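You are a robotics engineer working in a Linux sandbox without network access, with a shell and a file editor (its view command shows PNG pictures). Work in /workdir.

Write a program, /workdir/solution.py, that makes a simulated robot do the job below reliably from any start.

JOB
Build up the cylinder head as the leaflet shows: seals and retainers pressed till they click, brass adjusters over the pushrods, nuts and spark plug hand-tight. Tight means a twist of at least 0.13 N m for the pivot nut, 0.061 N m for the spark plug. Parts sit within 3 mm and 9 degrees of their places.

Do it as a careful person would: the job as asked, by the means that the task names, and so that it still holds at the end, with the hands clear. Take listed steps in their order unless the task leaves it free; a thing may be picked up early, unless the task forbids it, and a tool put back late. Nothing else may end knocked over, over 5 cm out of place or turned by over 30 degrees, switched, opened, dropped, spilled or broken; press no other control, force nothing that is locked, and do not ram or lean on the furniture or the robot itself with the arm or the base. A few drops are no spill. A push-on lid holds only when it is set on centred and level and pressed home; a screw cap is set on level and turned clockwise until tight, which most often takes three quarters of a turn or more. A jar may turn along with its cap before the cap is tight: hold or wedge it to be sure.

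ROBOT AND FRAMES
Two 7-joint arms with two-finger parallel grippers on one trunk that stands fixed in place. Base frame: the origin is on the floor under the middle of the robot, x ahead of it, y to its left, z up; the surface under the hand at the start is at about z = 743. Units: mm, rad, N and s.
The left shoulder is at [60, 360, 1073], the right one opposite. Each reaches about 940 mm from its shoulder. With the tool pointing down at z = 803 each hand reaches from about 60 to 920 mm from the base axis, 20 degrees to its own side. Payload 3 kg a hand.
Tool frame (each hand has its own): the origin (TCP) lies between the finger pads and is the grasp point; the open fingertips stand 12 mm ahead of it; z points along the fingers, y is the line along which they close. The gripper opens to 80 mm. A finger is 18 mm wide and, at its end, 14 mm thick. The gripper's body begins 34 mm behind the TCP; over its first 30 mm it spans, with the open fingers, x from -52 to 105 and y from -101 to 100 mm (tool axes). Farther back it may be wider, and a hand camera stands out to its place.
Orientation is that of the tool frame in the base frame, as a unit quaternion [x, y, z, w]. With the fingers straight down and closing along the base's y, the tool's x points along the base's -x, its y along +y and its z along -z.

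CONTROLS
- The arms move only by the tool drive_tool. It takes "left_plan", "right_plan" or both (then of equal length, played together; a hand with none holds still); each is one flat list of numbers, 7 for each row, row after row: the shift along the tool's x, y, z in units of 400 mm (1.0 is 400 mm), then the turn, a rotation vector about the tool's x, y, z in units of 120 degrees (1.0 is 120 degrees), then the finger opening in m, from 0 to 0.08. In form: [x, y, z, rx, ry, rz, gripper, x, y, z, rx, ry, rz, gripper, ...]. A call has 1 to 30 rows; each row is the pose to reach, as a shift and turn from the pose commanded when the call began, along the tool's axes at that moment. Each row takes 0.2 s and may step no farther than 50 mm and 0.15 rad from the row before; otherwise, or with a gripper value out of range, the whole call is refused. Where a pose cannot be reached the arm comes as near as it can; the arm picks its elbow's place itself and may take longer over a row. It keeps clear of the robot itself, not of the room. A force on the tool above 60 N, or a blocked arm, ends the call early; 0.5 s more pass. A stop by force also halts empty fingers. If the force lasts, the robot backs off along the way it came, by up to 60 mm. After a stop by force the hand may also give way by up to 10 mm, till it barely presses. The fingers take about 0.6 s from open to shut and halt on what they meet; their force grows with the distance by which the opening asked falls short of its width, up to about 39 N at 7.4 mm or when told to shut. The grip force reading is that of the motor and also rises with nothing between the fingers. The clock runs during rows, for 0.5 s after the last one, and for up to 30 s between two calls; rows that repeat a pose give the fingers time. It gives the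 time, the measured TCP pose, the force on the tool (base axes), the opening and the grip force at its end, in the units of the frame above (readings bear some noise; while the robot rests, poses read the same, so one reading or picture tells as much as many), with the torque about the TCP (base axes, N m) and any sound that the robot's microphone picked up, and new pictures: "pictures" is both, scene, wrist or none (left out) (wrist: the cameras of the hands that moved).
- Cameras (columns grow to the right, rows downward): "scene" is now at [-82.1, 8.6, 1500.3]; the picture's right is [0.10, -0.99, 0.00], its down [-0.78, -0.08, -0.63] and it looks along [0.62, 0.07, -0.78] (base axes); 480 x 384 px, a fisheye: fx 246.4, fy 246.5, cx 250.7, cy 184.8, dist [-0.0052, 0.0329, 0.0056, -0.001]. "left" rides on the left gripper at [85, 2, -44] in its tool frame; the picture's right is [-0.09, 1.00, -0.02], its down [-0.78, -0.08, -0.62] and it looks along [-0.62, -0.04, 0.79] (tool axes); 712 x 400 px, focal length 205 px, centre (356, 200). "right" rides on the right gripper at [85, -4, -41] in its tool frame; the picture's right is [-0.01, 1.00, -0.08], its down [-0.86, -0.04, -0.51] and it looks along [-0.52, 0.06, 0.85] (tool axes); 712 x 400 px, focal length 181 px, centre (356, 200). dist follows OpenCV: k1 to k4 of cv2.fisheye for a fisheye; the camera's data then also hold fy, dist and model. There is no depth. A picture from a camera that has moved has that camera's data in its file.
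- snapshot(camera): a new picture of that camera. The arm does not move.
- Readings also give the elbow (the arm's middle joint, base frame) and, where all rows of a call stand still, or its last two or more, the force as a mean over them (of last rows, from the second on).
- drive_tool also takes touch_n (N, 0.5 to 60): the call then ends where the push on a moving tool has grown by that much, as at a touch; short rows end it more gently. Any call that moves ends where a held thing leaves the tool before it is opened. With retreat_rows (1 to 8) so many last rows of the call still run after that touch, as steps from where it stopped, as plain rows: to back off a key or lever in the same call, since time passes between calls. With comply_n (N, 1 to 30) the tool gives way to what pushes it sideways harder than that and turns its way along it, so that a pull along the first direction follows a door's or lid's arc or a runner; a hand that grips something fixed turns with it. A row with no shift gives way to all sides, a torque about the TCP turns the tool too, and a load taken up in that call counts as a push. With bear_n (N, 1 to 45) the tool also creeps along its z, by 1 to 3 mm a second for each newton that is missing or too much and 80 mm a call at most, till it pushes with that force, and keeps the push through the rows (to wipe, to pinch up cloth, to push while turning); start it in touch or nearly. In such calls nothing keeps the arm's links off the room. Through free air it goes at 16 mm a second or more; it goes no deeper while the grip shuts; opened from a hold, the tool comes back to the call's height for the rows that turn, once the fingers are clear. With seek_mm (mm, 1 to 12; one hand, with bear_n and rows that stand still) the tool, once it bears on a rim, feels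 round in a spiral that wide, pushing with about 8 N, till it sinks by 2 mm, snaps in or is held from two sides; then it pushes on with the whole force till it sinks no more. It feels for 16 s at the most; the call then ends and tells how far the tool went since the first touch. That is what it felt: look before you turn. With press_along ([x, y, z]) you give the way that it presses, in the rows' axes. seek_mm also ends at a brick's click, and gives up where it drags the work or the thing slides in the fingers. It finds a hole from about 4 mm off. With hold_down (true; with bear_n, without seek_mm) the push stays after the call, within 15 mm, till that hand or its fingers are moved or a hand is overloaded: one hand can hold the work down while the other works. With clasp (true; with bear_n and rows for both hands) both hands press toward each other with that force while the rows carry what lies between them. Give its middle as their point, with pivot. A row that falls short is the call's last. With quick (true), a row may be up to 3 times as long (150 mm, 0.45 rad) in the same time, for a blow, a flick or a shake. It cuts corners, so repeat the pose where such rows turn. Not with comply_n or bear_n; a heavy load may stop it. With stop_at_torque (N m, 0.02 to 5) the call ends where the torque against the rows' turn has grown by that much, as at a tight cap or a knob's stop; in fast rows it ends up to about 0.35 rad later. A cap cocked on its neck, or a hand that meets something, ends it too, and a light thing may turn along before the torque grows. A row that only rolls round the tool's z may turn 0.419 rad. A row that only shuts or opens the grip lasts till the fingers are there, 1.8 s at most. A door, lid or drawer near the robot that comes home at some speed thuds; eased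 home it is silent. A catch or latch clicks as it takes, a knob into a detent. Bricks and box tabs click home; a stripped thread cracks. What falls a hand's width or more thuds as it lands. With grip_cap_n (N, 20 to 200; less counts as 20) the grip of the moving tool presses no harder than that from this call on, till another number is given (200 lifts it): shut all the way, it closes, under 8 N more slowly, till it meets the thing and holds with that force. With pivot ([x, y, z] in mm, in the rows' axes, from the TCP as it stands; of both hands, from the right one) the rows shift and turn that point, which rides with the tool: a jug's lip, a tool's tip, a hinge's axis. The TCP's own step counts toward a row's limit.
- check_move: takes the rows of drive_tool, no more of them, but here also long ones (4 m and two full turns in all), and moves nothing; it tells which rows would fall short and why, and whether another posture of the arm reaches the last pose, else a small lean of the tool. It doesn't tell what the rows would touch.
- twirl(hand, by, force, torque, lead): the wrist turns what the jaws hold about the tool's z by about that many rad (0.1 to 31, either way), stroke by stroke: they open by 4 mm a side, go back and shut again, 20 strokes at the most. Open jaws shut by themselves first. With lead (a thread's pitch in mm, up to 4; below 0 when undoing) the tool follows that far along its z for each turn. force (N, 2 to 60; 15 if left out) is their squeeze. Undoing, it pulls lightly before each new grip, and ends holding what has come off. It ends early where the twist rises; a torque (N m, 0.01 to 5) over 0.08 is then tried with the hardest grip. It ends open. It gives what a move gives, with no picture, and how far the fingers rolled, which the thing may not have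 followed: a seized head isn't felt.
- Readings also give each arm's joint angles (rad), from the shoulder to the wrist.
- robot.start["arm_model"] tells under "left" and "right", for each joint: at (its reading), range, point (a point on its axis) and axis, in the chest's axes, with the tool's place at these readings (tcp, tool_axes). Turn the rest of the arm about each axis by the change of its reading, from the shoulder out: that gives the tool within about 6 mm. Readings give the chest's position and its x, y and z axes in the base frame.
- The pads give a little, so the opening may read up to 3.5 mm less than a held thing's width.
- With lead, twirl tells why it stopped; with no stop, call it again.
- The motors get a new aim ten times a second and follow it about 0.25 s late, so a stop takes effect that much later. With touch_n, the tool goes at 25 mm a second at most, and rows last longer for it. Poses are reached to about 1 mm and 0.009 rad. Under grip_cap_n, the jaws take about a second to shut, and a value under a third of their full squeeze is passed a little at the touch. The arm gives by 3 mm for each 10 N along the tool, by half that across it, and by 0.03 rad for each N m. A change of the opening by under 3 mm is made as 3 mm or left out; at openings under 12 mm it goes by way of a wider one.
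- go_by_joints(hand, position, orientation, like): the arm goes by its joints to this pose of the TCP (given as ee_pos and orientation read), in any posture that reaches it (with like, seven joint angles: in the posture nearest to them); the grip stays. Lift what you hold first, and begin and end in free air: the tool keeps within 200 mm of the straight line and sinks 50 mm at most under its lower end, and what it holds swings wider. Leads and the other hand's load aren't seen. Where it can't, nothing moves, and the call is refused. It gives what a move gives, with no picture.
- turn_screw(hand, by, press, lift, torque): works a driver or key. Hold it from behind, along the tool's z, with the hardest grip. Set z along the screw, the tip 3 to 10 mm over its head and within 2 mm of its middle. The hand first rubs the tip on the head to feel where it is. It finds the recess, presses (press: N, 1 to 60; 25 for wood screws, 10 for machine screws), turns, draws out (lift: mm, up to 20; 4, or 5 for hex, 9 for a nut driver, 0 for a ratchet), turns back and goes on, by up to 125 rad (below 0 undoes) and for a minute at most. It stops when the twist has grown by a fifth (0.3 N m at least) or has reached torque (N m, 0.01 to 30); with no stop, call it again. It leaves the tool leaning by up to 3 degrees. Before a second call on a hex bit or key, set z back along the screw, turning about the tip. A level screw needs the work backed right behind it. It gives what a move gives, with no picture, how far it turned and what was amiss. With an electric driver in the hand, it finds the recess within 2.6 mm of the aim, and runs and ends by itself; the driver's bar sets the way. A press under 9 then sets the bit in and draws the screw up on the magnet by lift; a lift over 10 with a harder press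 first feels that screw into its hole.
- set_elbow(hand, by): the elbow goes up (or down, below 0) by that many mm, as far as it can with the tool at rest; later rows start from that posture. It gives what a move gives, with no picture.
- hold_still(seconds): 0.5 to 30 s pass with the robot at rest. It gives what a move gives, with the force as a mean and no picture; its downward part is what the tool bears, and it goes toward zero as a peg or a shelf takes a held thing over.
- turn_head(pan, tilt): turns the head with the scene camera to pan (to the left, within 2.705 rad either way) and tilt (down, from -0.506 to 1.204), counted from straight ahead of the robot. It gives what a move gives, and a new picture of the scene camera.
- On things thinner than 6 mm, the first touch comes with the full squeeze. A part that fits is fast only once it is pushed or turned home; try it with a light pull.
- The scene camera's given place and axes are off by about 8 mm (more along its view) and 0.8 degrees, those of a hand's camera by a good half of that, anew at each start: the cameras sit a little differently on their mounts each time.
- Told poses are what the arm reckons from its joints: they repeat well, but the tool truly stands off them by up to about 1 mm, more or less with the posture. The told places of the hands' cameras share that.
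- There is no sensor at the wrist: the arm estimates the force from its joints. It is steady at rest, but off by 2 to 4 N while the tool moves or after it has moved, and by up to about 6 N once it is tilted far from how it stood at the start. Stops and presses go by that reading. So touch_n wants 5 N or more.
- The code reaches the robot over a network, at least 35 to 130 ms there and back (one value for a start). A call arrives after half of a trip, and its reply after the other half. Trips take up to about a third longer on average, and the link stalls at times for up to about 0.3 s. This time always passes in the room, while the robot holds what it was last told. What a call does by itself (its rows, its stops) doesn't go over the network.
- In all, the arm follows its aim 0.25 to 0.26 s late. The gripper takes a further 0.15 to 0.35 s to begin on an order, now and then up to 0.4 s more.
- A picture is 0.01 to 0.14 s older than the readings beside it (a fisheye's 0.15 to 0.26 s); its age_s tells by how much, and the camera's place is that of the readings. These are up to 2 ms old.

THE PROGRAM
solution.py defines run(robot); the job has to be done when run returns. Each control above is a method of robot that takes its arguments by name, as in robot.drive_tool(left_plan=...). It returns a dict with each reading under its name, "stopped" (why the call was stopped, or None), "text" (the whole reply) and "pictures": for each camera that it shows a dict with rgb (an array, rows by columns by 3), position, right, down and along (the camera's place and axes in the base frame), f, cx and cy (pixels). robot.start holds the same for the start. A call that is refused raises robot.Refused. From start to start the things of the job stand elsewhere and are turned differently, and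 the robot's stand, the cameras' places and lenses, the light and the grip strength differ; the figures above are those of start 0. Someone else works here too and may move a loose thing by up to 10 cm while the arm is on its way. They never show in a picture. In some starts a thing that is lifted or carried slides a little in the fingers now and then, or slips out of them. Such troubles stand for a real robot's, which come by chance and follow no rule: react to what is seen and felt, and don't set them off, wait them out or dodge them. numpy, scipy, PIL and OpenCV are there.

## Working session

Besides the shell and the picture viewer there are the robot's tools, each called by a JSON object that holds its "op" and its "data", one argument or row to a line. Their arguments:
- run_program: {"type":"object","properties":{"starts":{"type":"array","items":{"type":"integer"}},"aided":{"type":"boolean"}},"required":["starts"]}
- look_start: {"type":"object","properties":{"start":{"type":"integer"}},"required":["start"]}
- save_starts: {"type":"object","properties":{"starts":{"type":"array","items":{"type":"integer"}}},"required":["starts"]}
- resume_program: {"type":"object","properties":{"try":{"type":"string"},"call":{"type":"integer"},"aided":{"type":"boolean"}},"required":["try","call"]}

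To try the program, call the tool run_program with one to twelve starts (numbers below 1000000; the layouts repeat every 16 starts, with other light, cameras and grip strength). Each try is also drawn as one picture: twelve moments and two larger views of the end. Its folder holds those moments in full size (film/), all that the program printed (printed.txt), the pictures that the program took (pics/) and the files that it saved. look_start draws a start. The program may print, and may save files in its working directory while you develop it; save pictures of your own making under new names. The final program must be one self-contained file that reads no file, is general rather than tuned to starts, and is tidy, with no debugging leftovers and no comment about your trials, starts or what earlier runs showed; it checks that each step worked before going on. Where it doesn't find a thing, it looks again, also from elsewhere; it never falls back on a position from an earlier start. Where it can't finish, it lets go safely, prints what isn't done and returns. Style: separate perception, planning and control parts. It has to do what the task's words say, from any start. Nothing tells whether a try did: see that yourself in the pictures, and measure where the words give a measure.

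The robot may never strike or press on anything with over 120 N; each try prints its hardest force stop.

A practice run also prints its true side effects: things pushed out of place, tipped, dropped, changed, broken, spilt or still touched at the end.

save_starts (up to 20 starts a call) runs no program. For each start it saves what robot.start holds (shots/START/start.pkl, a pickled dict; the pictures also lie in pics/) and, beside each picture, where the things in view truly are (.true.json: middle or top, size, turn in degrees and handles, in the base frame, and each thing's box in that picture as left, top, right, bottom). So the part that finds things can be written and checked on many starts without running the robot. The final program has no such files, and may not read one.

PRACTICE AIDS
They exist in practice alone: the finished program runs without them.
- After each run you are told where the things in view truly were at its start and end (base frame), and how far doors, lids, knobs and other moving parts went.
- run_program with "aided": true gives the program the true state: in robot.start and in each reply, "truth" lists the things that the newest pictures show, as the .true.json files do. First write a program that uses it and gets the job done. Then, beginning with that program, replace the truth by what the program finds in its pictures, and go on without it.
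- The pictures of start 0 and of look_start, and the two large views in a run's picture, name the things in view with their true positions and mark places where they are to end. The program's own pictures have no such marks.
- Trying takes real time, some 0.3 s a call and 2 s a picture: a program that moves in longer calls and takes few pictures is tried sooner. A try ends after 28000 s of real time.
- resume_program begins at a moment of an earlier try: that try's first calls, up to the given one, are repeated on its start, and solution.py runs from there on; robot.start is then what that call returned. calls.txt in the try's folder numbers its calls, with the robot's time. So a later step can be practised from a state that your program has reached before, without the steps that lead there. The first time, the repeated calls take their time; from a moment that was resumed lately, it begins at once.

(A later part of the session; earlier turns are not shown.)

```bash
cd /workdir && cat src/d_scene.py src/e_parts.py src/e_sight.py
```

```text
# ======================================================================================
# Perception: the fixed things of the scene
# ======================================================================================

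TABLE_GUESS = 743.0
MOUNT_ERROR = (3, 3, 5, 0.006, 0.006, 0.006)
WARMTH = {"table": 0.0, "wood": 1.0, "brass": 0.9, "metal": 0.35, "black": 0.3}


def paint_probes(solids, foot, step, margin=22):
    """Points on and round a model that show from its front, with how reddish each should be."""
    body = Body(solids, Pose())
    rim = np.concatenate([s.corners for s in solids if isinstance(s, Prism)])
    xs, ys = (np.arange(a - margin, b + margin, step) for a, b in zip(rim.min(0), rim.max(0)))
    ground = np.array([(x, y, foot) for x in xs for y in ys])
    eye = np.array([-1500.0, 0.0, 4000.0])
    shares = np.vstack([body.entries(eye, ground), np.ones(len(ground))])
    points = eye + (ground - eye) * shares.min(0)[:, None]
    warmth = np.array([WARMTH[s.paint] for s in solids] + [WARMTH["table"]])[shares.argmin(0)]
    hidden = [body.hides(np.array([-220.0, y, 300.0]), points) for y in (-120, 120)]
    shown = ~np.any(hidden, 0)
    return points[shown], warmth[shown]


def search_by_paint(views, probes, spots, yaws, count):
    """The count best poses, among a grid of spots and yaws, at which the probes' colours show."""
    points, expected = probes
    score = np.zeros((len(yaws), *spots.shape[:2]))
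    for view in views:
        red, green, _ = view.light()
        warmth = np.where(view.free, red - green, np.nan)
        for (i, yaw), row in itertools.product(enumerate(yaws), range(len(spots))):
            seen = sample(warmth, view.project(spots[row, :, None] + points @ turn(Z * yaw).T))
            known = np.isfinite(seen)
            seen, n = np.nan_to_num(seen), known.sum(-1) + 1e-6
            mean_seen, mean_expected = seen.sum(-1) / n, known @ expected / n
            together = seen @ expected / n - mean_seen * mean_expected
            spread_seen = (seen ** 2).sum(-1) / n - mean_seen ** 2 + 0.05 ** 2
            spread_expected = known @ expected ** 2 / n - mean_expected ** 2 + 0.15 ** 2
            likeness = np.maximum(together, 0) / np.sqrt(spread_seen * spread_expected)
            score[i, row] += likeness ** 3 * n / len(points)
    peaks = np.argwhere(score == ndimage.maximum_filter(score, 3))
    peaks = sorted(map(tuple, peaks), key=lambda i: -score[i])[:count]
    return [Pose(spots[i[1:]], turn(Z * yaws[i[0]])) for i in peaks]


def grid(xs, ys, z):
    x, y = np.meshgrid(xs, ys, indexing="ij")
    return np.dstack([x, y, np.full(x.shape, z)])


def mean_support(fit, count):
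    return np.average(fit.support[:count], weights=np.add(fit.shown[:count], 0.02))


def mount_shift(views):
    """How far a camera stands off its told place, from where it sees the finger pads."""
    moves = lattice(span(10.5, 0.7), span(10.5, 0.7), span(22, 1.4))
    scores = 0
    for view in views:
        pads = Body(finger_pads(view.opening), view.tool)
        turned = np.c_[moves[:, :3] @ view.camera().R.T, moves[:, 3:]]
        scores = scores + Trace(view, pads, 6, None).scores(pads, turned)
    return views[0].fix[:3] - moves[scores.argmax(), :3]


def search_head(views, guess):
    """Match the head in single views, then settle its distance and size by all of them."""
    results = []
    for view in sorted(views, key=lambda v: -len(Trace(v, guess, 6).points))[:3]:
        camera = view.camera()
        moves = lattice(span(22, 2.2), span(22, 2.2), (0,), span(0.09, 0.03), span(0.1, 0.02), camera.R)
        _, head = search_edges([view], guess, moves)
        sight = (head.pose.p - camera.p) / head.scale
        slides = np.outer(1 - head.scale + span(0.12, 0.004), [*sight, 0, 1])
        results.append(search_edges(views, head, slides))
    return best_scored(results)


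def find_head(views):
    """The head's rough place, or None."""
    spots = grid(np.arange(380, 900, 11), span(620, 11), TABLE_GUESS + DECK_HEIGHT)
    probes = paint_probes(HEAD, -DECK_HEIGHT, 16)
    poses = search_by_paint(views, probes, spots, rad(span(56, 8)), 3)
    score, head = best_scored(search_head(views, Body(HEAD, pose)) for pose in poses)
    return head if score > 0.09 else None


def calibrate(views, head):
    """Fit the head's place and size together with the errors of the cameras' mounts."""
    fixes = {view.hand: view.fix for view in views}

    def arrange(values):
        body, fix = adjusted(head, values[:5]), dict(zip(fixes, values[5:].reshape(-1, 6)))
        pads = [(v, Body(finger_pads(v.opening), v.tool), fix[v.hand], None) for v in views]
        return [(v, body, fix[v.hand], ()) for v in views] + pads

    prior = (5, 5, 5, 0.05, 0.03) + MOUNT_ERROR * len(fixes)
    fit = fit_edges(arrange, prior, (4, 3, 2, 1.5), np.concatenate([np.zeros(5), *fixes.values()]))
    for fix, values in zip(fixes.values(), fit.values[5:].reshape(-1, 6)):
        fix[:] = values
    return mean_support(fit, len(views)), adjusted(head, fit.values)


def refit(views, body, prior, reaches, others=()):
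    """Refine a body's place by its edges; prior bounds its shift, turn and growth."""
    if not views:
        return 0.0, body
    fit = fit_edges(lambda values: [(v, adjusted(body, values), None, others) for v in views], prior, reaches)
    return mean_support(fit, len(views)), adjusted(body, fit.values)


def find_rack(views, head):
    middle = head.place([0, 0, -DECK_HEIGHT])
    spots = grid(span(200, 9), span(420, 9), 0) @ head.pose.R.T + middle
    points, warmth = paint_probes(RACK, 0, 11, 18)
    yaws = heading(head.pose.R[:, 0]) + rad(span(30, 10))
    moves = lattice(span(14, 2), span(14, 2), (0,), span(0.1, 0.02))
    poses = search_by_paint(views[::2], (points * head.scale, warmth), spots, yaws, 6)
    _, rack = best_scored(search_edges(views, Body(RACK, pose, head.scale), moves, [head]) for pose in poses)
    return refit(views, rack, (2, 2, 0.5, 0.02), (3, 2), [head])[1]


def find_leaflet(views, head):
    """Find the foot line of the leaflet behind the head first, and then its whole outline."""
    upright, results = turn(X * np.pi / 2), []
    for y in (-120, -40, 40, 120):
        foot = Body(LEAFLET_FOOT, Pose(head.place([170, y, -DECK_HEIGHT]), head.pose.R @ upright))
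        moves = lattice(span(110, 2), (0,), (0,), span(0.36, 0.012), axes=head.pose.R)
        face = Body(LEAFLET_FACE, search_edges(views, foot, moves, [head])[1].pose)
        moves = lattice(span(8, 2.7), span(50, 2), (0,), (0,), span(0.08, 0.01), face.pose.R @ upright.T)
        results.append(search_edges(views, face, moves, [head]))
    _, face = refit(views, best_scored(results)[1], (3, 3, 0.1, 0.02, 0.02), (4, 2), [head])
    return replace(face, solids=LEAFLET)


def find_table(views, head):
    guess = Body(TABLE, Pose(head.place([-280, 0, -DECK_HEIGHT]), head.pose.R))
    moves = lattice(span(120, 4), span(120, 4), (0,), span(0.06, 0.015), axes=head.pose.R)
    return refit(views, search_edges(views, guess, moves, [head])[1], (3, 3, 0.1, 0.01, 0.01), (4, 2), [head])[1]


# ======================================================================================
# Perception: loose parts
# ======================================================================================

# Mean and spread of (brightness, red over green, blue over green), as logarithms against the table's.
LOOKS = {
    "table": ((0, 0, 0), (0.09, 0.03, 0.03)),
    "shade": ((-0.35, 0, 0), (0.3, 0.04, 0.05)),
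    "wood": ((-0.5, 0.32, -0.15), (0.35, 0.09, 0.1)),
    "metal": ((-0.12, 0.06, 0.06), (0.4, 0.05, 0.05)),
    "black": ((-0.9, 0.08, 0.09), (0.35, 0.06, 0.06)),
    "brass": ((-0.25, 0.28, -0.48), (0.45, 0.1, 0.22)),
    "green": ((-0.9, -0.38, -0.2), (0.4, 0.18, 0.11)),
    "dull green": ((-0.7, -0.16, -0.08), (0.35, 0.07, 0.06)),
    "blue": ((-0.75, -0.17, 0.43), (0.45, 0.11, 0.16)),
    "white": ((0.32, 0.1, 0.07), (0.22, 0.05, 0.05)),
}
SQUAT = ("seal", "spring", "retainer", "nut")
ON_SIDE = turn(Y * np.pi / 2) @ turn(Z * np.pi / 2)


@dataclass(eq=False)
class Part:
    kind: str
    body: Body
    disturbed: bool = False  # it has fallen or been moved, and so may rest on any face

    @property
    def middle(self):
        return self.body.place(middle_of(self.kind))

    @property
    def shell(self):
        return self.body.place(shell_of(self.kind))

    @property
    def uprightness(self):
        return self.body.pose.R[2, 2]

    @property
    def lying(self):
        return abs(self.uprightness) < 0.5

    @property
    def is_standing_rod(self):
        return self.kind == "pushrod" and not self.lying

    @property
    def level_axis(self):
        """The level axis of a resting part along which it is usually gripped."""
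        return self.body.pose.R[:, 2 if self.lying and self.kind != "rocker" else 0]

    def carried(self, pose):
        """The part moved by a pose; this also takes a held part between tool and base frame."""
        return replace(self, body=replace(self.body, pose=pose @ self.body.pose))


@cache
def shell_of(kind):
    return np.concatenate([solid.shell(5) for solid in SHAPES[kind]])


def middle_of(kind):
    return Z * shell_of(kind)[:, 2].max() / 2


def resting(kind, spot, axes, scale):
    """The part with these axes, resting on the level of spot with its middle above it."""
    offset = axes @ middle_of(kind) * [1, 1, 0] + Z * (shell_of(kind) @ axes[2]).min()
    return Body(SHAPES[kind], Pose(spot - offset * scale, axes), scale)


def come_to_rest(part, level):
    """The part after it has been let go just over a level: on the face that was most nearly down."""
    axes = part.body.pose.R
    up = max(np.r_[axes.T, -axes.T], key=lambda axis: axis[2])
    axes = turn(unit(np.cross(up, Z)) * np.arccos(min(up[2], 1))) @ axes
    if part.kind == "spring" and axes[2, 2] < -0.5:
        axes = axes @ DOWN  # both ends are alike
    return Part(part.kind, resting(part.kind, [*part.middle[:2], level], axes, part.body.scale), True)


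def turned_over(part):
    return part.carried(Pose(part.middle, DOWN) @ Pose(-part.middle))


class Colours:
    """Per pixel and paint, the evidence that a view shows that paint rather than bare ground: 0 to 200."""

    def __init__(self, view, fixed, table):
        self.view, drawn = view, view.render(fixed, 2)
        self.on_table = view.free & (drawn == 0) & (view.render([table]) > 0)
        self.on_wood = view.free & (drawn == PAINTS.index("wood"))
        self.on_wood &= cv2.dilate(np.uint8(drawn > PAINTS.index("wood")), None) == 0
        red, green, blue = view.light()
        look = np.dstack([(red + green + blue) / 3, red - green, blue - green])
        look -= np.median(look[self.on_table][::5], 0) if self.on_table.any() else 0
        self.bare = self.on_table & (norm(look[..., 1:], axis=2) < 0.06)
        look[..., 0] -= smooth_fill(look[..., 0], self.bare)
        look[..., 1:] /= np.maximum(norm(look[..., 1:], axis=2, keepdims=True) / 0.52, 1)
        fits = {name: likelihood(look, *LOOKS[name]) for name in LOOKS}
        if self.on_wood.any():
            fits["wood"] += likelihood(look, np.median(look[self.on_wood], 0), (0.35, 0.06, 0.05))
        fits["metal"] += 0.25 * fits["shade"]  # it mirrors the table
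        fits["brass"] += 0.6 * (look[..., 0] > 0.1)  # glare
        fits["green"] += 0.5 * fits["dull green"]
        usual = fits["table"] + 0.25 * fits["shade"] + self.on_wood * fits["wood"] + 0.6
        self.evidence = np.dstack([np.uint8(100.5 + 50 * np.clip(np.log((fits[p] + 0.15) / usual), -2, 2)) for p in PAINTS])

    def known(self, on_wood):
        return (self.on_table | self.on_wood) if on_wood else self.on_table

    def match(self, body):
        """Summed evidence over the pixels that a body would cover, and their number."""
        drawn = self.view.render([body])
        rows, columns = np.nonzero((drawn > 0) & self.known(True))
        values = np.maximum(self.evidence[rows, columns, drawn[rows, columns]] / 100 - 1, -0.5)
        values = values[self.on_table[rows, columns] | (values > 0)]
        return np.array([values.sum(), len(values)])


def likelihood(look, mean, spread):
    off = (look - np.float32(mean)) / np.float32(spread)
    return np.exp(-0.5 * np.einsum("ijk,ijk->ij", off, off)) / np.float32(15.75 * np.prod(spread))


def smooth_fill(values, known):
    """A smooth surface through the known values."""
    small = cv2.resize(np.dstack([values * known, np.float32(known)]), None, fx=0.25, fy=0.25,
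                       interpolation=cv2.INTER_AREA)
    total, weight = cv2.split(cv2.GaussianBlur(small, (0, 0), 3) + 0.03 * cv2.GaussianBlur(small, (0, 0), 15))
    return cv2.resize(total / (weight + 1e-4), values.shape[::-1])


PLAN_STEP = 2.0


def plan_view(colours, spots, on_wood):
    """The views' evidence, averaged over a level grid of points."""
    total, weights = 0.0, 0.02
    for c in colours:
        pixels, depth = c.view.project(spots), c.view.camera().local(spots)[..., 2]
        weight = sample(np.pad(np.float32(c.known(on_wood))[1:-1, 1:-1], 1), pixels)
        weight *= np.float32((depth > 20) * (300 / np.maximum(depth, 200)) ** 3)
        total = total + weight[..., None] * (sample(c.evidence, pixels) / np.float32(100) - 1)
        weights = weights + weight
    return total / weights[..., None]


def stencil(body):
    """The paints of a body near the origin as seen from above, and a band of ground round it."""
    reach = norm(body.hull[:, :2], axis=1).max() + 14
    ground = grid(span(reach, PLAN_STEP), span(reach, PLAN_STEP), -1.0)
    entries = body.entries(1e5 * Z, ground.reshape(-1, 3)) - 1e-8 * np.arange(len(body.solids))[:, None]
    paints = np.array([PAINTS.index(s.paint) for s in body.solids])[entries.argmin(0)]
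    paints = np.where(entries.min(0) < 1, paints, 0).reshape(ground.shape[:2])
    away = ndimage.distance_transform_edt(paints == 0) * PLAN_STEP
    return paints, (away > 7) & (away < 13)


def likely_places(plan, spots, frame, kind, axes, scale):
    """Bodies of a kind, resting with the given axes turned any way, that suit a plan view; the best first."""
    round_about = kind != "rocker" and axes[2, 2] > 0.9
    yaws = [0.0] if round_about else rad(np.arange(0, 360, 15))
    anything = np.maximum(plan[..., PAINTS.index("metal"):].max(2), 0)
    layers, scores = cv2.split(plan), []
    for yaw in yaws:
        paints, band = stencil(resting(kind, np.zeros(3), turn(Z * yaw) @ axes, scale))
        areas = {p: int((paints == p).sum()) ** 0.5 for p in np.unique(paints)[1:]}
        inside = sum(cv2.filter2D(layers[p], -1, np.float32(paints == p) / a) for p, a in areas.items())
        scores.append(inside / sum(areas.values()) - cv2.filter2D(anything, -1, np.float32(band) / band.sum()))
    best, turns = np.max(scores, 0), np.argmax(scores, 0)
    peaks = np.argwhere((best == ndimage.maximum_filter(best, 9)) & (best > 0.05))
    for peak in sorted(map(tuple, peaks), key=lambda i: -best[i]):
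        yield resting(kind, spots[peak], frame @ turn(Z * yaws[turns[peak]]) @ axes, scale)


def nearest_views(views, body, others, count):
    merit = [v.sees(body.hull, others).mean() ** 2 / max(v.camera().local(body.pose.p)[2], 50) for v in views]
    return [views[i] for i in np.argsort(merit)[::-1][:count] if merit[i] > 0.2 * max(merit)]


def pin_down(views, kind, guess, others, slack=5.5):
    """Edge support and exact place of a part that is known to about slack mm."""
    upright = abs(guess.pose.R[2, 2]) > 0.9
    turns = rad([-20, 0, 20]) if kind == "nut" and upright else [0.0]
    play = 0.16 if kind in ("nut", "rocker") or not upright else 0.0
    moves = lattice(span(slack, 0.7), span(slack, 0.7), (0,), span(play, 0.04))
    _, body = best_scored(search_edges(views, adjusted(guess, np.array([0, 0, 0, a])), moves, others) for a in turns)
    return refit(views, body, (1.5, 1.5, 0.4, play / 2 + 1e-4), (2, 1.5), others)


def overlaps(kind, body, others):
    points = body.place(shell_of(kind))
    return any(other.distance(points).min() < -2.5 for other in others)


def appraisals(colours, kind, guess, others, slack=5.5):
    """(edge support, colour evidence, part) after a guess has been fitted; a rocker is tried both ways round."""
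    near = nearest_views([c.view for c in colours], guess, others, 5)
    middle = Pose(guess.place(middle_of(kind)))
    for flip in (0, np.pi)[:bool(near) * (2 if kind == "rocker" else 1)]:
        turned = replace(guess, pose=middle.turned(Z * flip) @ middle.inverse() @ guess.pose)
        support, body = pin_down(near, kind, turned, others, slack)
        total, area = sum(c.match(body) for c in colours if c.view in near)
        yield support, total / (area + 5), Part(kind, body)


def rated(colours, kind, guess, others):
    """How convincing a guess is, from 0 to 1, and the part fitted to it."""
    results = [(0.0, None)]
    if not overlaps(kind, replace(guess, scale=0.6 * guess.scale), others):
        near = nearest_views([c.view for c in colours], guess, others, 3)
        in_view = min(sum(Trace(view, guess, 2, others).shown for view in near) / 2, 1) ** 2
        results += [(in_view * np.clip([support / 0.3 - 1, colour / 0.45], 0, 1).prod(), part)
                    for support, colour, part in appraisals(colours, kind, guess, others)
                    if not overlaps(kind, part.body, others)]
    return best_scored(results)


def overhang(base, point):
    """How far a point lies outside the rim of the table, the head's board or the rack."""
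    return base.solids[0].side_distance(base.local(point)[None, :2])[0]


class Finder:
    """Finds parts that rest on the table, the head's board or the rack, in a set of views."""

    def __init__(self, colours, bench, middle, reach):
        def ground(centre, size):
            return grid(span(size[0], PLAN_STEP), span(size[1], PLAN_STEP), 0) @ bench.head.pose.R.T + centre

        self.colours, self.bench, self.plans = colours, bench, {}
        self.surfaces = [(bench.table, ground([*middle[:2], bench.level], reach))]
        for base in (bench.head, bench.rack):
            centre = base.place([*base.solids[0].corners.mean(0), base.solids[0].z1])
            if (abs((centre - middle) @ bench.head.pose.R)[:2] < np.add(reach, (75, 115))).all():
                self.surfaces.append((base, ground(centre, (86, 128))))

    def guesses(self, kind, axes):
        head = self.bench.head
        rise = 4 * round((resting(kind, np.zeros(3), axes, 1.0).place(middle_of(kind))[2] + 1) / 4)
        for index, (base, spots) in enumerate(self.surfaces):
            if (index, rise) not in self.plans:
                self.plans[index, rise] = plan_view(self.colours, spots + Z * rise, on_wood=index > 0)
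            places = likely_places(self.plans[index, rise], spots, head.pose.R, kind, axes, head.scale)
            within = (guess for guess in places if overhang(base, guess.place(middle_of(kind))) < 4)
            yield from itertools.islice(within, 3 if index else 10)

    def find(self, kind, count, taken, rests, convincing):
        """Up to count parts of a kind that are not among those already taken."""
        others = self.bench.fixed + [part.body for part in taken]
        results = [rated(self.colours, kind, g, others) for axes in rests for g in self.guesses(kind, axes)]
        found = []
        for merit, part in sorted(results, key=lambda result: -result[0]):
            if merit > convincing and all(norm(part.middle - p.middle) > 12 for p in found):
                found.append(part)
        return found[:count]


def find_standing_rods(views, bench):
    """Pushrods that stand upright in or beside the rack, the clearest first."""
    stem = Body([Round(3, 36, 86, edges="s")], Pose(bench.rack.pose.p).at_height(bench.level + 4), bench.head.scale)
    moves = lattice(span(45, 0.8), span(120, 0.8), axes=bench.rack.pose.R)
    traces = [Trace(view, stem, 8, [bench.head]) for view in views]
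    scores = sum(t.scores(stem, moves) for t in traces) / (sum(len(t.points) for t in traces) + 10)
    rods = []
    for _ in range(4):
        move = moves[scores.argmax()]
        guess = replace(adjusted(stem, move), solids=SHAPES["pushrod"])
        support, body = refit(nearest_views(views, guess, bench.fixed, 6), guess, (1, 1, 2), (2, 1.5), bench.fixed)
        rods += [Part("pushrod", body)] * int(support > 0.4)
        scores[norm(moves - move, axis=1) < 16] = -1
    return rods


@dataclass(eq=False)
class Bench:
    """What is known of the work place."""

    head: Body
    rack: Body
    leaflet: Body
    table: Body
    loose: list = field(default_factory=list)
    fitted: list = field(default_factory=list)
    phantoms: list = field(default_factory=list)  # pushrods that seemed to stand where the fingers found none

    @property
    def fixed(self):
        return [self.head, self.rack, self.leaflet]

    @property
    def level(self):
        return self.head.place([0, 0, -DECK_HEIGHT])[2]

    def is_on_head(self, part):
        return self.head.local(part.middle)[2] > -DECK_HEIGHT / 4

    def part_bodies(self, but=None):
        return [part.body for part in self.loose + self.fitted if part is not but]

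    def obstacles(self, but=None):
        return self.fixed + self.part_bodies(but)

    def colours(self, views):
        known = self.fixed + [part.body for part in self.fitted]
        return [Colours(view, known, self.table) for view in views]


# ======================================================================================
# Perception: taking stock, and close looks
# ======================================================================================

LARGEST_FIRST = ("plug", "rocker", "spring", "retainer", "seal", "nut", "pushrod")


def find_bench(views, guess):
    """The fixed things and the table, or None; this also corrects the cameras' mounts."""
    for hand in HANDS:
        own = [view for view in views if view.hand == hand]
        own[0].fix[:3] = mount_shift(own)
    support, head = calibrate(views, search_head(views, guess)[1])
    if support < 0.35:
        return None
    return Bench(head, find_rack(views[2::2], head), find_leaflet(views, head), find_table(views, head))


def rests_of(kind, tumbled):
    """The axes with which a kind of part may be resting."""
    if kind in ("plug", "pushrod"):
        return [ON_SIDE]
    if kind == "rocker" and tumbled:
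        return [np.eye(3), turn(X * np.pi / 2), turn(-X * np.pi / 2), turn(-Y * 0.12) @ turn(X * np.pi)]
    return [np.eye(3), ON_SIDE] if tumbled and kind in SQUAT else [np.eye(3)]


def find_parts(views, bench, kinds, tumbled, near=None):
    """Parts of the listed kinds that the bench does not know yet, near a point or all over the table.

    Near a point more evidence is asked for, as the true part may not be there to outdo a look-alike.
    """
    middle, reach = (bench.table.hull.mean(0), (350, 520)) if near is None else (near, (170, 170))
    finder, found = Finder(bench.colours(views), bench, middle, reach), []
    if "pushrod" in kinds:
        known = bench.loose + bench.phantoms
        rods = [r for r in find_standing_rods(views, bench) if all(norm(r.middle - p.middle) > 12 for p in known)]
        found = rods[:kinds.count("pushrod")]
    for kind in LARGEST_FIRST:
        if count := kinds.count(kind) - sum(part.kind == kind for part in found):
            convincing = 0.14 if near is None else 0.33
            found += finder.find(kind, count, bench.loose + found, rests_of(kind, tumbled), convincing)
    return [replace(part, disturbed=tumbled) for part in found]


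def other_rests(part):
    """The ways in which a disturbed part might rest at its place."""
    spot, yaw = [*part.middle[:2], part.shell[:, 2].min()], heading(part.level_axis)
    rests = rests_of("rocker", True) if part.kind == "rocker" else []
    if part.kind in SQUAT:
        rests = [turn(Z * rad(degrees)) @ ON_SIDE for degrees in range(-90, 90, 18)] + [np.eye(3)] * int(part.lying)
    return [resting(part.kind, spot, turn(Z * yaw) @ axes, part.body.scale) for axes in rests if part.disturbed]


def sighted(view, part, bench):
    """A loose part's exact place in a close view, or None if it is not there."""
    others = bench.obstacles(but=part)
    if bench.is_on_head(part):
        return Part(part.kind, refit([view], part.body, (0.7, 0.7, 0.3), (2, 1.5), others)[1])
    if part.is_standing_rod:
        support, body = pin_down([view], part.kind, part.body, others, 3.5)
        return Part(part.kind, body) if support > 0.25 else None
    colours = bench.colours([view])
    guesses = [(part.body, 5.5), (part.body, 14)] + [(guess, 5.6) for guess in other_rests(part)]
    results = [(support + colour / 4 - slack / 100, found) for guess, slack in guesses
               for support, colour, found in appraisals(colours, part.kind, guess, others, slack)]
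    return best_scored([(0.32, None), *results])[1]


def head_in_view(view, bench, *screens):
    """The head's place as one close view has it, which takes in the errors of the arm's present posture."""
    return refit([view], bench.head, (1, 1, 1), (2, 1.5), [part.body for part in (*bench.fitted, *screens)])[1]


def seen_on_head(view, bench, home):
    """The part that was fitted last, as it really sits at or over its home; None if it does not show."""
    head = head_in_view(view, bench)
    others, error = [head] + [part.body for part in bench.fitted[:-1]], head.pose.p - bench.head.pose.p
    turns = {"nut": (0, -20, 20), "plug": (0, -20, 20), "rocker": (0, -9, 9, -18, 18)}.get(home.kind, (0,))
    results = [(0.38, None)]
    for rise, degrees in itertools.product((0, 3, 6, 9, 12), turns):
        guess = adjusted(home.body, np.append(error + Z * rise, rad(degrees)))
        support, body = refit([view], guess, (0.4, 0.4, 1, 0.1), (3, 1.5), others)
        if Trace(view, body, 2, others).shown > 0.25:
            results.append((support - 0.04 * (rise > 0), Part(home.kind, adjusted(body, -error))))
    return best_scored(results)[1]


def slid(held, values):
    """A held part shifted by values[:3] and swung by values[3] about the line between the pads."""
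    return held.carried(Pose(6 * Z + values[:3], turn(Y * values[3])) @ Pose(-6 * Z))


def fit_held(view, held, prior, reaches):
    fit = fit_edges(lambda values: [(view, slid(held, values).carried(view.tool).body, None, ())], prior, reaches)
    return fit.support[0], slid(held, fit.values)


def squeezed(view, part):
    """A resting part, in the tool frame, after the pads have shut on it and so squared it up."""
    across = view.tool.R[:, 1]
    skew = wrap(heading(across) - heading(part.level_axis), np.pi / 2) * (part.kind == "rocker" or part.lying)
    centre = part.middle - across * view.tool.local(part.middle)[1]
    held = part.carried(view.tool.inverse() @ Pose(centre, turn(Z * skew)) @ Pose(-part.middle))
    return fit_held(view, held, (0.8, 0.4, 0.05, 1e-4), (2, 1.5))[1]


def after_carrying(view, held):
    """The held part as it now lies between the pads; the same object if it has not slid."""
    support, _ = fit_held(view, held, (0.5, 0.3, 0.05, 1e-4), (2, 1.5))
    if support > 0.38:
        return held
    moves = lattice(span(9, 0.7), (0,), span(8, 0.7) + 5, axes=view.tool.R)
    swung = (slid(held, np.array([0, 0, 0, swing])).carried(view.tool) for swing in span(0.375, 0.075))
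    _, body = best_scored(search_edges([view], part.body, moves) for part in swung)
    better, moved = fit_held(view, Part(held.kind, body).carried(view.tool.inverse()), (0.8, 0.3, 0.8, 0.04), (2, 1.5))
    return moved if better > support + 0.18 else held
```

```bash
cd /workdir && cat src/f_reach.py src/g_plan.py src/g_ways.py
```

```text
# ======================================================================================
# Planning: stances and reach
# ======================================================================================

SIDE = {"left": 1, "right": -1}
SHOULDER = {hand: np.array([60.0, 360.0 * side, 1073.0]) for hand, side in SIDE.items()}
WRIST_BACK, WRIST_OFFSET, FULL_STRETCH = 207.0, 88.0, 708.0
UPPER_ARM, FOREARM, FOREARM_CRANK = 326.6, 392.8, rad(12.1)
YAW_MIDDLE, YAW_PLAY = rad(45), rad(155)


def attitude(yaw, tilt):
    return turn(Z * yaw) @ turn(Y * tilt) @ DOWN


@dataclass(frozen=True)
class Stance:
    """A pose of a hand whose fingers close along a level line.

    At yaw 0 the camera is on the robot's side; a positive tilt raises the camera.
    """

    p: np.ndarray
    yaw: float
    tilt: float = 0.0

    @cached_property
    def pose(self):
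        return Pose(self.p, attitude(self.yaw, self.tilt))

    def moved(self, by):
        return replace(self, p=self.p + by)

    def at_height(self, z):
        return self.moved(Z * (z - self.p[2]))

    def toward(self, other, share):
        return Stance(self.p + share * (other.p - self.p),
                      self.yaw + share * (other.yaw - self.yaw),
                      self.tilt + share * (other.tilt - self.tilt))

    def angle_to(self, other):
        return np.hypot(other.yaw - self.yaw, other.tilt - self.tilt)

    def resembles(self, other):
        return norm((other.p - self.p)[:2]) < 20 and self.angle_to(other) < 0.5


def easy_yaw(hand, p):
    """The yaw at which the wrist's last joint is in the middle of its range."""
    return heading(p - SHOULDER[hand]) - SIDE[hand] * YAW_MIDDLE


def stance_for(hand, p, yaw, tilt=0.0):
    """The stance with its yaw counted so that the wrist gets there within its range."""
    middle = easy_yaw(hand, p)
    return Stance(np.asarray(p, float), middle + wrap(yaw - middle), tilt)


def stance_of(hand, pose, roll):
    """The stance of a measured pose, with its yaw counted as the wrist's last joint is wound."""
    wound = easy_yaw(hand, pose.p) + SIDE[hand] * (roll + YAW_MIDDLE)
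    yaw = wound + wrap(heading(pose.R[:, 1]) - np.pi / 2 - wound)
    along = turn(-Z * yaw) @ pose.R[:, 2]
    return Stance(pose.p, yaw, np.arctan2(-along[0], -along[2]))


def wrist_of(hand, pose):
    along = pose.R[:, 2]
    flange = pose.p - WRIST_BACK * along
    inward = SHOULDER[hand] - flange
    return flange + WRIST_OFFSET * unit(inward - along * (inward @ along))


def stretch(hand, stance):
    return norm(wrist_of(hand, stance.pose) - SHOULDER[hand])


def wrist_bend(hand, stance):
    """How far the hand is bent down from the line of the forearm; a straight wrist is apt to flip over."""
    line = wrist_of(hand, stance.pose) - SHOULDER[hand]
    outward, length, along = unit(line * [1, 1, 0]), norm(line), stance.pose.R[:, 2]
    rise = np.arccos(min((length ** 2 + FOREARM ** 2 - UPPER_ARM ** 2) / (2 * length * FOREARM), 1))
    return np.arcsin(line[2] / length) - rise - FOREARM_CRANK + np.pi / 2 - np.arctan2(along @ outward, -along[2])


def in_reach(hand, stance, slack=0.0):
    twist = abs(stance.yaw - easy_yaw(hand, stance.p))
    return twist < YAW_PLAY + slack / 100 and 205 - slack < stretch(hand, stance) < FULL_STRETCH + slack


def brought_in_reach(hand, stance):
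    """The stance moved toward or away from the shoulder till the arm is at ease, if that can be done."""
    outward = unit((stance.p - SHOULDER[hand]) * [1, 1, 0])
    moved = (stance.moved(by * outward) for by in sorted(span(500, 10), key=abs))
    return next((s for s in moved if 240 <= stretch(hand, s) <= FULL_STRETCH - 25), stance)


def rest_stance(hand):
    return Stance(np.array([330.0, 540.0 * SIDE[hand], 1110.0]), 0.0)


def survey_stances(hand, head):
    """Stances from which a hand sees its side of the table, and the head from several sides."""
    side, table = SIDE[hand], head.pose.at_height(TABLE_GUESS).p
    looks = [(-190, 300, 240, 0), (50, 330, 310, 0), (40, 120, 310, -90),
             (-100, 90, 240, -45), (-180, 40, 240, 0), (-90, -70, 240, 35)]
    return [brought_in_reach(hand, stance_for(hand, table + head.pose.R @ [x, side * y, z],
                                              heading(head.pose.R[:, 0]) + side * rad(yaw)))
            for x, y, z, yaw in looks]


# ======================================================================================
# Planning: room and routes
# ======================================================================================

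SNUG, TIGHT, ROOMY, WIDE = 1, 2, 6, 16
LOW_CARRY = 45.0


class Relief:
    """The height of whatever stands highest, on a millimetre grid over the bench."""

    HALF = np.array([520, 760])

    def __init__(self, bench, bodies, ground=None):
        self.frame, self.level, self.grown = bench.head.pose.at_height(0), bench.level, {}
        self.heights = np.full(2 * self.HALF, self.level, np.float32) if ground is None else ground.heights.copy()
        for body in bodies:
            xs, ys = (np.arange(cells.min() - 1, cells.max() + 2) for cells in self.cells(body.hull))
            spots = self.frame.apply(grid(xs - self.HALF[0], ys - self.HALF[1], self.level))
            entry = body.entries(body.pose.at_height(self.level + 1e5).p, spots.reshape(-1, 3)).min(0)
            tops = self.level + 1e5 * (1 - np.minimum(entry, 1)).reshape(len(xs), len(ys))
            self.heights[np.ix_(xs, ys)] = np.maximum(self.heights[np.ix_(xs, ys)], tops)

    def cells(self, points):
        cells = np.rint(self.frame.local(points)[:, :2]).astype(int) + self.HALF
        return tuple(np.clip(cells, 1, 2 * self.HALF - 2).T)

    def headroom(self, points, margin):
        """How far the points could sink before one comes on anything within margin beside it."""
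        if margin not in self.grown:
            self.grown[margin] = cv2.dilate(self.heights, np.ones((2 * margin + 1,) * 2, np.uint8))
        return (points[:, 2] - self.grown[margin][self.cells(points)]).min()


@cache
def fixed_relief(bench):
    return Relief(bench, [replace(bench.table, solids=WALL), *bench.fixed])


@cache
def finger_points(opening):
    """Points on the fingers, but for their very tips, which may come down to the ground."""
    return np.concatenate([solid.shell(4.5) for solid in fingers(opening, FINGER_TIP - 3)])


def hand_points(camera):
    """Points on the palm, the wrist and the camera with its stalk, in the tool frame."""
    case = camera.apply(CAMERA_CASE.shell(6))
    stalk = np.linspace((35, 0, -92), case.mean(0), 12)[:, None] + 9 * np.r_[np.eye(3), -np.eye(3)]
    shells = [s.shell(6) for s in PALM] + [s.shell(14) for s in WRIST]
    return np.concatenate([case, stalk.reshape(-1, 3), *shells])


def steps_along(way, length=14.0, angle=0.12):
    """Stances along a way, with both its ends."""
    return [way[0]] + [a.toward(b, share) for a, b in zip(way, way[1:])
                       for share in shares(max(norm(b.p - a.p) / length, a.angle_to(b) / angle), 1.0)[1:]]


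class Room:
    """Tells how much room a hand and its load have on the bench as it is, but for one part."""

    FOREARM = Round(70, -75, 0).shell(20)

    def __init__(self, bench, cameras, but=None):
        self.relief = Relief(bench, bench.part_bodies(but), fixed_relief(bench))
        self.bodies = {hand: hand_points(camera) for hand, camera in cameras.items()}

    def headrooms(self, hand, stance, opening, margin, held=None):
        pose = stance.pose
        yield self.relief.headroom(pose.apply(finger_points(round(opening))), margin)
        for thinning in (23, 1):
            yield self.relief.headroom(pose.apply(self.bodies[hand][::thinning]), margin) - min(margin, ROOMY)
        yield self.relief.headroom(wrist_of(hand, pose) + self.FOREARM, WIDE)
        if held:
            yield self.relief.headroom(pose.apply(held.shell), margin)

    def admits(self, hand, stance, opening, margin, rise=0.0, held=None):
        """Whether the hand can come straight down to a stance from rise above it."""
        return (all(room >= 0 for room in self.headrooms(hand, stance, opening, margin, held))
                and in_reach(hand, stance) and in_reach(hand, stance.moved(Z * rise)))

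    def safe_height(self, hand, stance, opening, held):
        """The lowest height at which the hand may travel through the place of a stance."""
        lowest = stance.pose.apply(held.shell if held else [Z * FINGER_TIP])[:, 2].min()
        spare = min(self.headrooms(hand, stance, opening, WIDE, held)) - WIDE
        return stance.p[2] - min(spare, lowest - self.relief.level - LOW_CARRY)

    def routes(self, hand, a, b, opening, held):
        middle = a.toward(b, 0.5)
        inward = unit((SHOULDER[hand] - middle.p) * [1, 1, 0])
        for detour in [[]] + [[middle.moved(by * inward)] for by in (110, 220, -110)]:
            path = steps_along([a, *detour, b])
            heights = np.array([self.safe_height(hand, s, opening, held) for s in path])
            low, top = max(a.p[2], heights[0] + 2), heights.max()
            start = path[max(np.argmax(heights > low) - 2, 0)] if held and not detour else a
            way = [a.at_height(low), start.at_height(low)] * (start is not a)
            way += [start.at_height(max(low, top))] + [s.at_height(max(s.p[2], top)) for s in (*detour, b)]
            yield [*way, b]

    def route(self, hand, a, b, opening, held=None):
        """Stances from a up, across and down to b, as well in reach as can be. A load stays low while it can."""
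        tried = []
        for way in self.routes(hand, a, b, opening, held):
            tried.append((-sum(not in_reach(hand, s, slack=8) for s in steps_along(way)), way))
            if tried[-1][0] == 0:
                break
        return best_scored(tried)[1]


# ======================================================================================
# Planning: how each part gets to its place
# ======================================================================================


@dataclass(frozen=True)
class Thread:
    pitch: float
    tight: float  # N m
    tips: float  # lowest height of the fingertips while they turn


@dataclass(frozen=True)
class Fitting:
    """How a kind of part is held and where it goes; heights are of its underside, in the head frame."""

    width: float  # between the fingers
    tips: float  # height of the fingertips on the upright part
    spots: tuple
    mouth: float  # where it first meets its stem or bore
    seated: float  # where it ends when it has been set in
    final: float
    steepest: float = 19.0  # tilt of the hand, in degrees, with which it may be set in
    straddle: float = None  # for parts that click: the width of the stem beside which the fingertips press
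    thread: Thread = None


def both_sides(x):
    return tuple((x, y) for y in SIDES)


# In the leaflet's order.
FITTINGS = {
    "seal": Fitting(12.4, 4.0, both_sides(VALVE_X), VALVE_TOP, 4.3, 3.1, straddle=8.3),
    "spring": Fitting(20.5, 12.0, both_sides(VALVE_X), VALVE_TOP, -0.6, -0.6),
    "retainer": Fitting(21.5, 0.3, both_sides(VALVE_X), VALVE_TOP, 27.0, 26.4, straddle=11.0),
    "pushrod": Fitting(6.0, 72.0, both_sides(PUSHROD_X), GUIDE_TOP, -50.5, -50.5, 56.0),
    "rocker": Fitting(16.0, 1.0, both_sides(0.0), STUD_TOP, 36.9, 36.9, 33.0),
    "nut": Fitting(13.8, 3.5, both_sides(0.0), STUD_TOP, 53.6, 48.0, thread=Thread(1.0, 0.13, 56.7)),
    "plug": Fitting(13.0, 45.0, ((0.0, PLUG_Y),), BOSS_TOP, -5.8, -13.4, 56.0, thread=Thread(1.25, 0.061, 36.0)),
}
PLACES = [(kind, spot) for kind, fitting in FITTINGS.items() for spot in fitting.spots]
# Where long parts that lie flat can be gripped, the best place first: height on the part, and width there.
HOLDS = {"plug": ((47, 13.0), (18, 20.6), (57, 13.0), (8, 20.6)), "pushrod": ((76, 6.0), (45, 6.0), (14, 6.0))}
LOOK_RISE, HOVER, RELEASE = 50.0, 5.0, 7.5
STROKE = 16.0


@dataclass(frozen=True)
class Grasp:
    hand: str
    stance: Stance
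    width: float
    opening: float
    held: Part  # in the tool frame


def seated_part(head, kind, spot, height):
    return Part(kind, Body(SHAPES[kind], Pose(head.place([*spot, height]), head.pose.R), head.scale))


def sits_well(seen, due, leeway):
    """Whether a part stands no more than leeway over where it is due, and a rocker straight."""
    skew = heading(due.body.pose.R.T @ seen.body.pose.R[:, 0]) * (seen.kind == "rocker")
    return seen.middle[2] - due.middle[2] < leeway and abs(skew) < rad(5)


def upright_tilt(held):
    """The hand's tilt at which the part in it stands upright."""
    axis = held.body.pose.R[:, 2]
    return np.arctan2(axis[0], -axis[2]) if abs(axis[1]) < 0.5 else np.pi


def holding_at(hand, held, origin, yaw, tilt):
    """The stance that brings the held part's origin to a point."""
    return stance_for(hand, origin - attitude(yaw, tilt) @ held.body.pose.p, yaw, tilt)


def seat_stance(hand, held, head, spot, yaw):
    """The stance near a yaw that holds a part upright on its seat, a rocker pointing at the pushrod."""
    tilt = upright_tilt(held)
    if held.kind == "rocker":
        yaw = heading(head.pose.R[:, 0]) - heading(attitude(0, tilt) @ held.body.pose.R[:, 0])
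    return holding_at(hand, held, head.place([*spot, FITTINGS[held.kind].seated]), yaw, tilt)


def following(stance, old, new):
    """A stance moved along with a resting part from its old to its new pose."""
    change = new.body.pose @ old.body.pose.inverse()
    return Stance(change.apply(stance.p), stance.yaw + heading(change.R[:, 0]), stance.tilt)


def strain(hand, stance):
    """A cost for stances near the limits of the arm."""
    twist, length = abs(stance.yaw - easy_yaw(hand, stance.p)), stretch(hand, stance)
    excesses = twist - 2.2, (length - 660) / 40, (260 - length) / 60, 3 * (0.2 - wrist_bend(hand, stance))
    return sum(max(excess, 0) for excess in excesses)


def grip_lines(part):
    """(cost, centre, yaw, width) of the level lines along which fingers can close on a part."""
    body, kind = part.body, part.kind
    width, length = FITTINGS[kind].width * body.scale, np.ptp(part.shell @ part.level_axis)
    if kind == "rocker":
        width = np.ptp(part.shell @ np.cross(Z, part.level_axis))
        lines = [(abs(x) / 8, x, 0, width) for x in (0, -8, 8, -14, 16)]
    elif kind in SQUAT or not part.lying:
        period = 90 if part.lying else 60 if kind == "nut" else 10
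        lines = [(abs(wrap(a, period)) / 10 + abs(x) / 3 + 3 * endwise, x, a, length if endwise else width)
                 for a, x in itertools.product(range(0, 180, 10), span(8 if part.lying else 4, 4))
                 for endwise in [part.lying and 45 < a < 135] if abs(wrap(a, period)) < 25 + 10 * part.lying]
    else:
        lines = [(3 * bool(rank), (z - middle_of(kind)[2]) * body.scale, 0, across * body.scale)
                 for rank, (z, across) in enumerate(HOLDS[kind])]
    if kind == "rocker" or (kind == "plug" and part.lying):
        lines += [(4 + abs(a) / 8 + abs(x) / 3, x, 90 + a, length) for a in (0, -8, 8) for x in (0, -4, 4)]
    along = heading(part.level_axis)
    return [(cost, part.middle + x * turn(Z * (along + rad(a))) @ X, along + rad(a + half), width)
            for cost, x, a, width in lines for half in (0, 180) if width < 76]


def tip_depth(tilt):
    """How far the lowest corner of the fingertips lies under the TCP."""
    return FINGER_TIP * np.cos(tilt) + 8 * abs(np.sin(tilt))


def ways_to_grip(part, tilts):
    """(cost, stance, width) of the grips on a resting part."""
    tips = part.shell[:, 2].min() + (0.8 if part.lying else FITTINGS[part.kind].tips * part.body.scale)
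    for (cost, centre, yaw, width), degrees in itertools.product(grip_lines(part), tilts):
        tilt = rad(degrees)
        tcp = centre + turn(Z * yaw) @ X * 6 * np.sin(tilt) * (not part.lying)
        yield cost + abs(degrees) / 10, Stance(tcp, yaw, tilt).at_height(tips + tip_depth(tilt)), width


class Planner:
    """Plans the handling of one part among all the other things."""

    TILTS = (0, -6, 6, -12, 12, -18, 18, -24, 24, 32, 38, 45)
    LEVEL = dict(zip(TILTS, TILTS))
    RIGHTING = {45: -21, -24: 45, -18: 45}

    def __init__(self, bench, cameras, part=None, active=None):
        self.bench, self.cameras, self.active = bench, cameras, active
        self.room = Room(bench, cameras, but=part)
        self.facing = heading(bench.head.pose.R[:, 0])

    def in_sight(self, hand, stance, part):
        eye, top = stance.pose.apply(self.cameras[hand].p), part.middle * [1, 1, 0] + Z * part.shell[:, 2].max()
        return self.bench.is_on_head(part) or not any(body.hides(eye, top[None]).any() for body in self.bench.fixed)

    def grasps(self, part, tilts=TILTS, margins=(ROOMY, TIGHT)):
        """Feasible grasps of a resting part: roomy and easy ones, and those of the active hand, first."""
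        options = []
        for (cost, grip, width), hand in itertools.product(ways_to_grip(part, tilts), HANDS):
            stance = stance_for(hand, grip.p, grip.yaw, grip.tilt)
            if in_reach(hand, stance) and wrist_bend(hand, stance) > -0.15:
                cost += strain(hand, stance) + 0.15 * abs(stance.yaw - self.facing) + 0.3 * (hand != self.active)
                options += [(cost + 1.5 * (margin < ROOMY), hand, stance, width, margin) for margin in margins]
        for _, hand, stance, width, margin in sorted(options, key=lambda option: option[0]):
            skewed = np.ptp(part.body.hull @ stance.pose.R[:, 1]) - 3 if part.lying and part.kind in SQUAT else 0
            opening = min(max(width, skewed) + (9 if margin < ROOMY else 18), 80.0)
            if (self.room.admits(hand, stance, opening, margin, LOOK_RISE)
                    and self.in_sight(hand, stance.moved(Z * LOOK_RISE * (margin < ROOMY)), part)):
                yield Grasp(hand, stance, width, opening, part.carried(stance.pose.inverse()))

    def seatings(self, hand, held, spot):
        """Feasible stances in which the hand holds a part seated at a spot of the head."""
        head, fitting = self.bench.head, FITTINGS[held.kind]
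        yaws = self.facing + rad(np.arange(0, 360, 360 if held.kind == "rocker" else 15))
        stances = [seat_stance(hand, held, head, spot, yaw) for yaw in yaws]
        options = [(strain(hand, s) + 0.5 * abs(s.yaw - self.facing) + extra, s, margin)
                   for s in stances for extra, margin in ((0, ROOMY), (0.1 + abs(s.tilt), SNUG))]
        rise = (fitting.mouth - fitting.seated) * head.scale + HOVER
        for _, stance, margin in sorted(options, key=lambda option: option[0]):
            if self.room.admits(hand, stance, fitting.width * head.scale + RELEASE, margin, rise):
                yield stance

    def direct_ways(self, part, spot, margins=(ROOMY, TIGHT)):
        """Pairs of a grasp and a seating with which a part goes straight to its place."""
        fitting, hopeless = FITTINGS[part.kind], set()
        tilts = [t for t in self.TILTS if abs(t - 90 * part.lying) <= fitting.steepest]
        for grasp in self.grasps(part, tilts, margins):
            tilt, held = round(np.degrees(upright_tilt(grasp.held))), grasp.held.body.pose
            key = grasp.hand, tilt, round(held.p[0]), part.kind == "rocker" and held.R[0, 0] > 0
            if abs(tilt) <= fitting.steepest and grasp.width < 1.2 * fitting.width and key not in hopeless:
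                seatings = list(itertools.islice(self.seatings(grasp.hand, grasp.held, spot), 3))
                yield from ((grasp, seating) for seating in seatings)
                if not seatings:
                    hopeless.add(key)

    @cached_property
    def free_spots(self):
        """Bare spots well within the table, those that suit both hands first."""
        frame, disc = self.bench.head.pose.at_height(self.bench.level + 1), Round(40, 0, 1).shell(12)
        spots = frame.apply(grid(span(200, 40), span(320, 40), 0)).reshape(-1, 3)
        spots = [s for s in spots if overhang(self.bench.table, s) < -80 and self.room.relief.headroom(s + disc, WIDE) > 0]
        return sorted(spots, key=lambda s: max(norm(s - shoulder) for shoulder in SHOULDER.values()))[:10]

    def set_downs(self, hand, held, width, tilt):
        """Stances with a given tilt that rest a held part on a free spot."""
        for place, degrees in itertools.product(self.free_spots, (0, 45, -45, 90, -90, 135, -135, 180)):
            yaw = self.facing + rad(degrees)
            turned = held.carried(Pose(R=attitude(yaw, tilt)))
            stance = stance_for(hand, place - turned.middle, yaw, tilt)
            stance = stance.at_height(self.bench.level + max(-turned.shell[:, 2].min(), tip_depth(tilt)))
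            if strain(hand, stance) < 0.3 and self.room.admits(hand, stance, min(width + 12, 80), ROOMY, LOOK_RISE):
                yield stance

    def relays(self, part, tilts=LEVEL, wanted=bool, margins=(ROOMY, TIGHT)):
        """Pairs of a grasp and a set-down after which the part rests as wanted; tilts pairs their tilts."""
        def ends_well(released):
            after = come_to_rest(released, self.bench.level)
            steady = abs(after.body.pose.R[2] @ released.body.pose.R[2]) > 0.85 and np.ptp(after.shell[:, 2]) < 32
            return steady and wanted(after)

        hopeless = set()
        for grasp in self.grasps(part, list(tilts), margins):
            tilt = tilts[round(np.degrees(grasp.stance.tilt))]
            key = grasp.hand, tilt, round(grasp.width), part.lying and upright_tilt(grasp.held) > 0
            if key not in hopeless:
                stances = itertools.islice(self.set_downs(grasp.hand, grasp.held, grasp.width, rad(tilt)), 24)
                stances = list(itertools.islice((s for s in stances if ends_well(grasp.held.carried(s.pose))), 2))
                yield from ((grasp, stance) for stance in stances)
                if not stances:
                    hopeless.add(key)

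    def relay_ways(self, part, spot):
        """Ways to set a part down where it can be gripped better, or more nearly upright if it has tumbled."""
        if part.kind in HOLDS or part.uprightness > 0.5:
            yield from self.relays(part, wanted=lambda after: any(self.direct_ways(after, spot, [ROOMY])))
        else:
            yield from self.relays(part, self.RIGHTING, lambda after: after.uprightness > part.uprightness + 0.5)
            yield from self.relays(part)

    def vantages(self, hand, stances, opening):
        """The stances, each moved as far as it takes to be in reach and clear of everything."""
        for stance in stances:
            for _ in range(2):
                stance = brought_in_reach(hand, stance)
                stance = stance.at_height(max(stance.p[2], self.room.safe_height(hand, stance, opening, None)))
            if in_reach(hand, stance):
                yield stance

    def inspection_stances(self, point, yaw):
        """Hands and their stances close over a point on the head; the active hand's, from its yaw on, first."""
        for hand in sorted(HANDS, key=lambda h: h != self.active):
            yaws = (yaw if hand == self.active else self.facing) + rad([0, 40, -40])
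            yield from ((hand, s) for s in self.vantages(hand, [stance_for(hand, point, y) for y in yaws], 50))

    def search_stances(self, hand, point):
        """Stances from which a hand sees the ground round a point from three sides."""
        yaws = self.facing + SIDE[hand] * rad([0, -80, 60])
        stances = [stance_for(hand, point - 30 * turn(Z * yaw) @ X, yaw) for yaw in yaws]
        return self.vantages(hand, [stance.at_height(self.bench.level + 170) for stance in stances], 80)

    def working_stance(self, point, opening, yaws):
        """A hand and its upright stance with the fingertips at a point, with a yaw as near to its own in yaws as can be."""
        options = [(strain(hand, stance) + abs(change) / 90 + 0.8 * (hand != self.active), hand, stance)
                   for hand, change in itertools.product(HANDS, span(180, 15))
                   for stance in [stance_for(hand, point + Z * FINGER_TIP, yaws[hand] + rad(change))]]
        options.sort(key=lambda option: option[0])
        return next((o[1:] for o in options if self.room.admits(*o[1:], opening, SNUG, 30)), options[0][1:])

    def rod_grasps(self, rod):
        """A grasp of a standing pushrod for each hand and for a few tilts."""
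        for tilt, hand in itertools.product((0, 12, -12, 24, -24), HANDS):
            yield from itertools.islice((g for g in self.grasps(rod, [tilt]) if g.hand == hand), 1)

    def rake_stroke(self, part, hand, rod):
        """Two stances between which a held pushrod nudges a part toward where it can be gripped."""
        part = come_to_rest(part, part.middle[2] - self.room.relief.headroom(part.middle[None], 0))
        outline = part.shell * [1, 1, 0] + Z * (part.shell[:, 2].min() + 4)
        outline += 0.15 * (part.middle - outline) * [1, 1, 0]
        directions = [turn(Z * (self.facing + rad(degrees))) @ X for degrees in range(0, 360, 15)]
        strokes = [(d, self.stroke_along(part, d, hand, rod)) for d in directions]
        for distance in range(10, 260, 10):
            strokes = [(d, s) for d, s in strokes if s and self.room.relief.headroom(outline + distance * d, 0) > 0]
            for direction, stroke in strokes:
                if (in_reach(hand, stroke[0].moved(distance * direction), slack=-10)
                        and any(self.grasps(part.carried(Pose(distance * direction)), [0], [ROOMY]))):
                    return stroke
        return None

    def stroke_along(self, part, direction, hand, rod):
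        track = part.middle - np.outer(np.arange(50), direction)
        behind = track[np.argmax(part.body.distance(track) > 6)] * [1, 1, 0] + Z * (part.shell[:, 2].min() + 2.5)
        stances = [holding_at(hand, rod, behind, self.facing + rad(d), upright_tilt(rod)) for d in range(0, 360, 15)]
        stances.sort(key=lambda s: strain(hand, s) + 0.15 * abs(s.yaw - self.facing))
        for margin, start in itertools.product((ROOMY, TIGHT), stances):
            stroke = start, start.moved((STROKE + 3) * direction)
            if (all(self.room.admits(hand, s, 6, margin, 30) and self.room.admits(hand, s, 6, SNUG, held=rod) for s in stroke)
                    and self.in_sight(hand, stroke[1].moved(30 * Z), part.carried(Pose(STROKE * direction)))):
                return stroke
        return None
```

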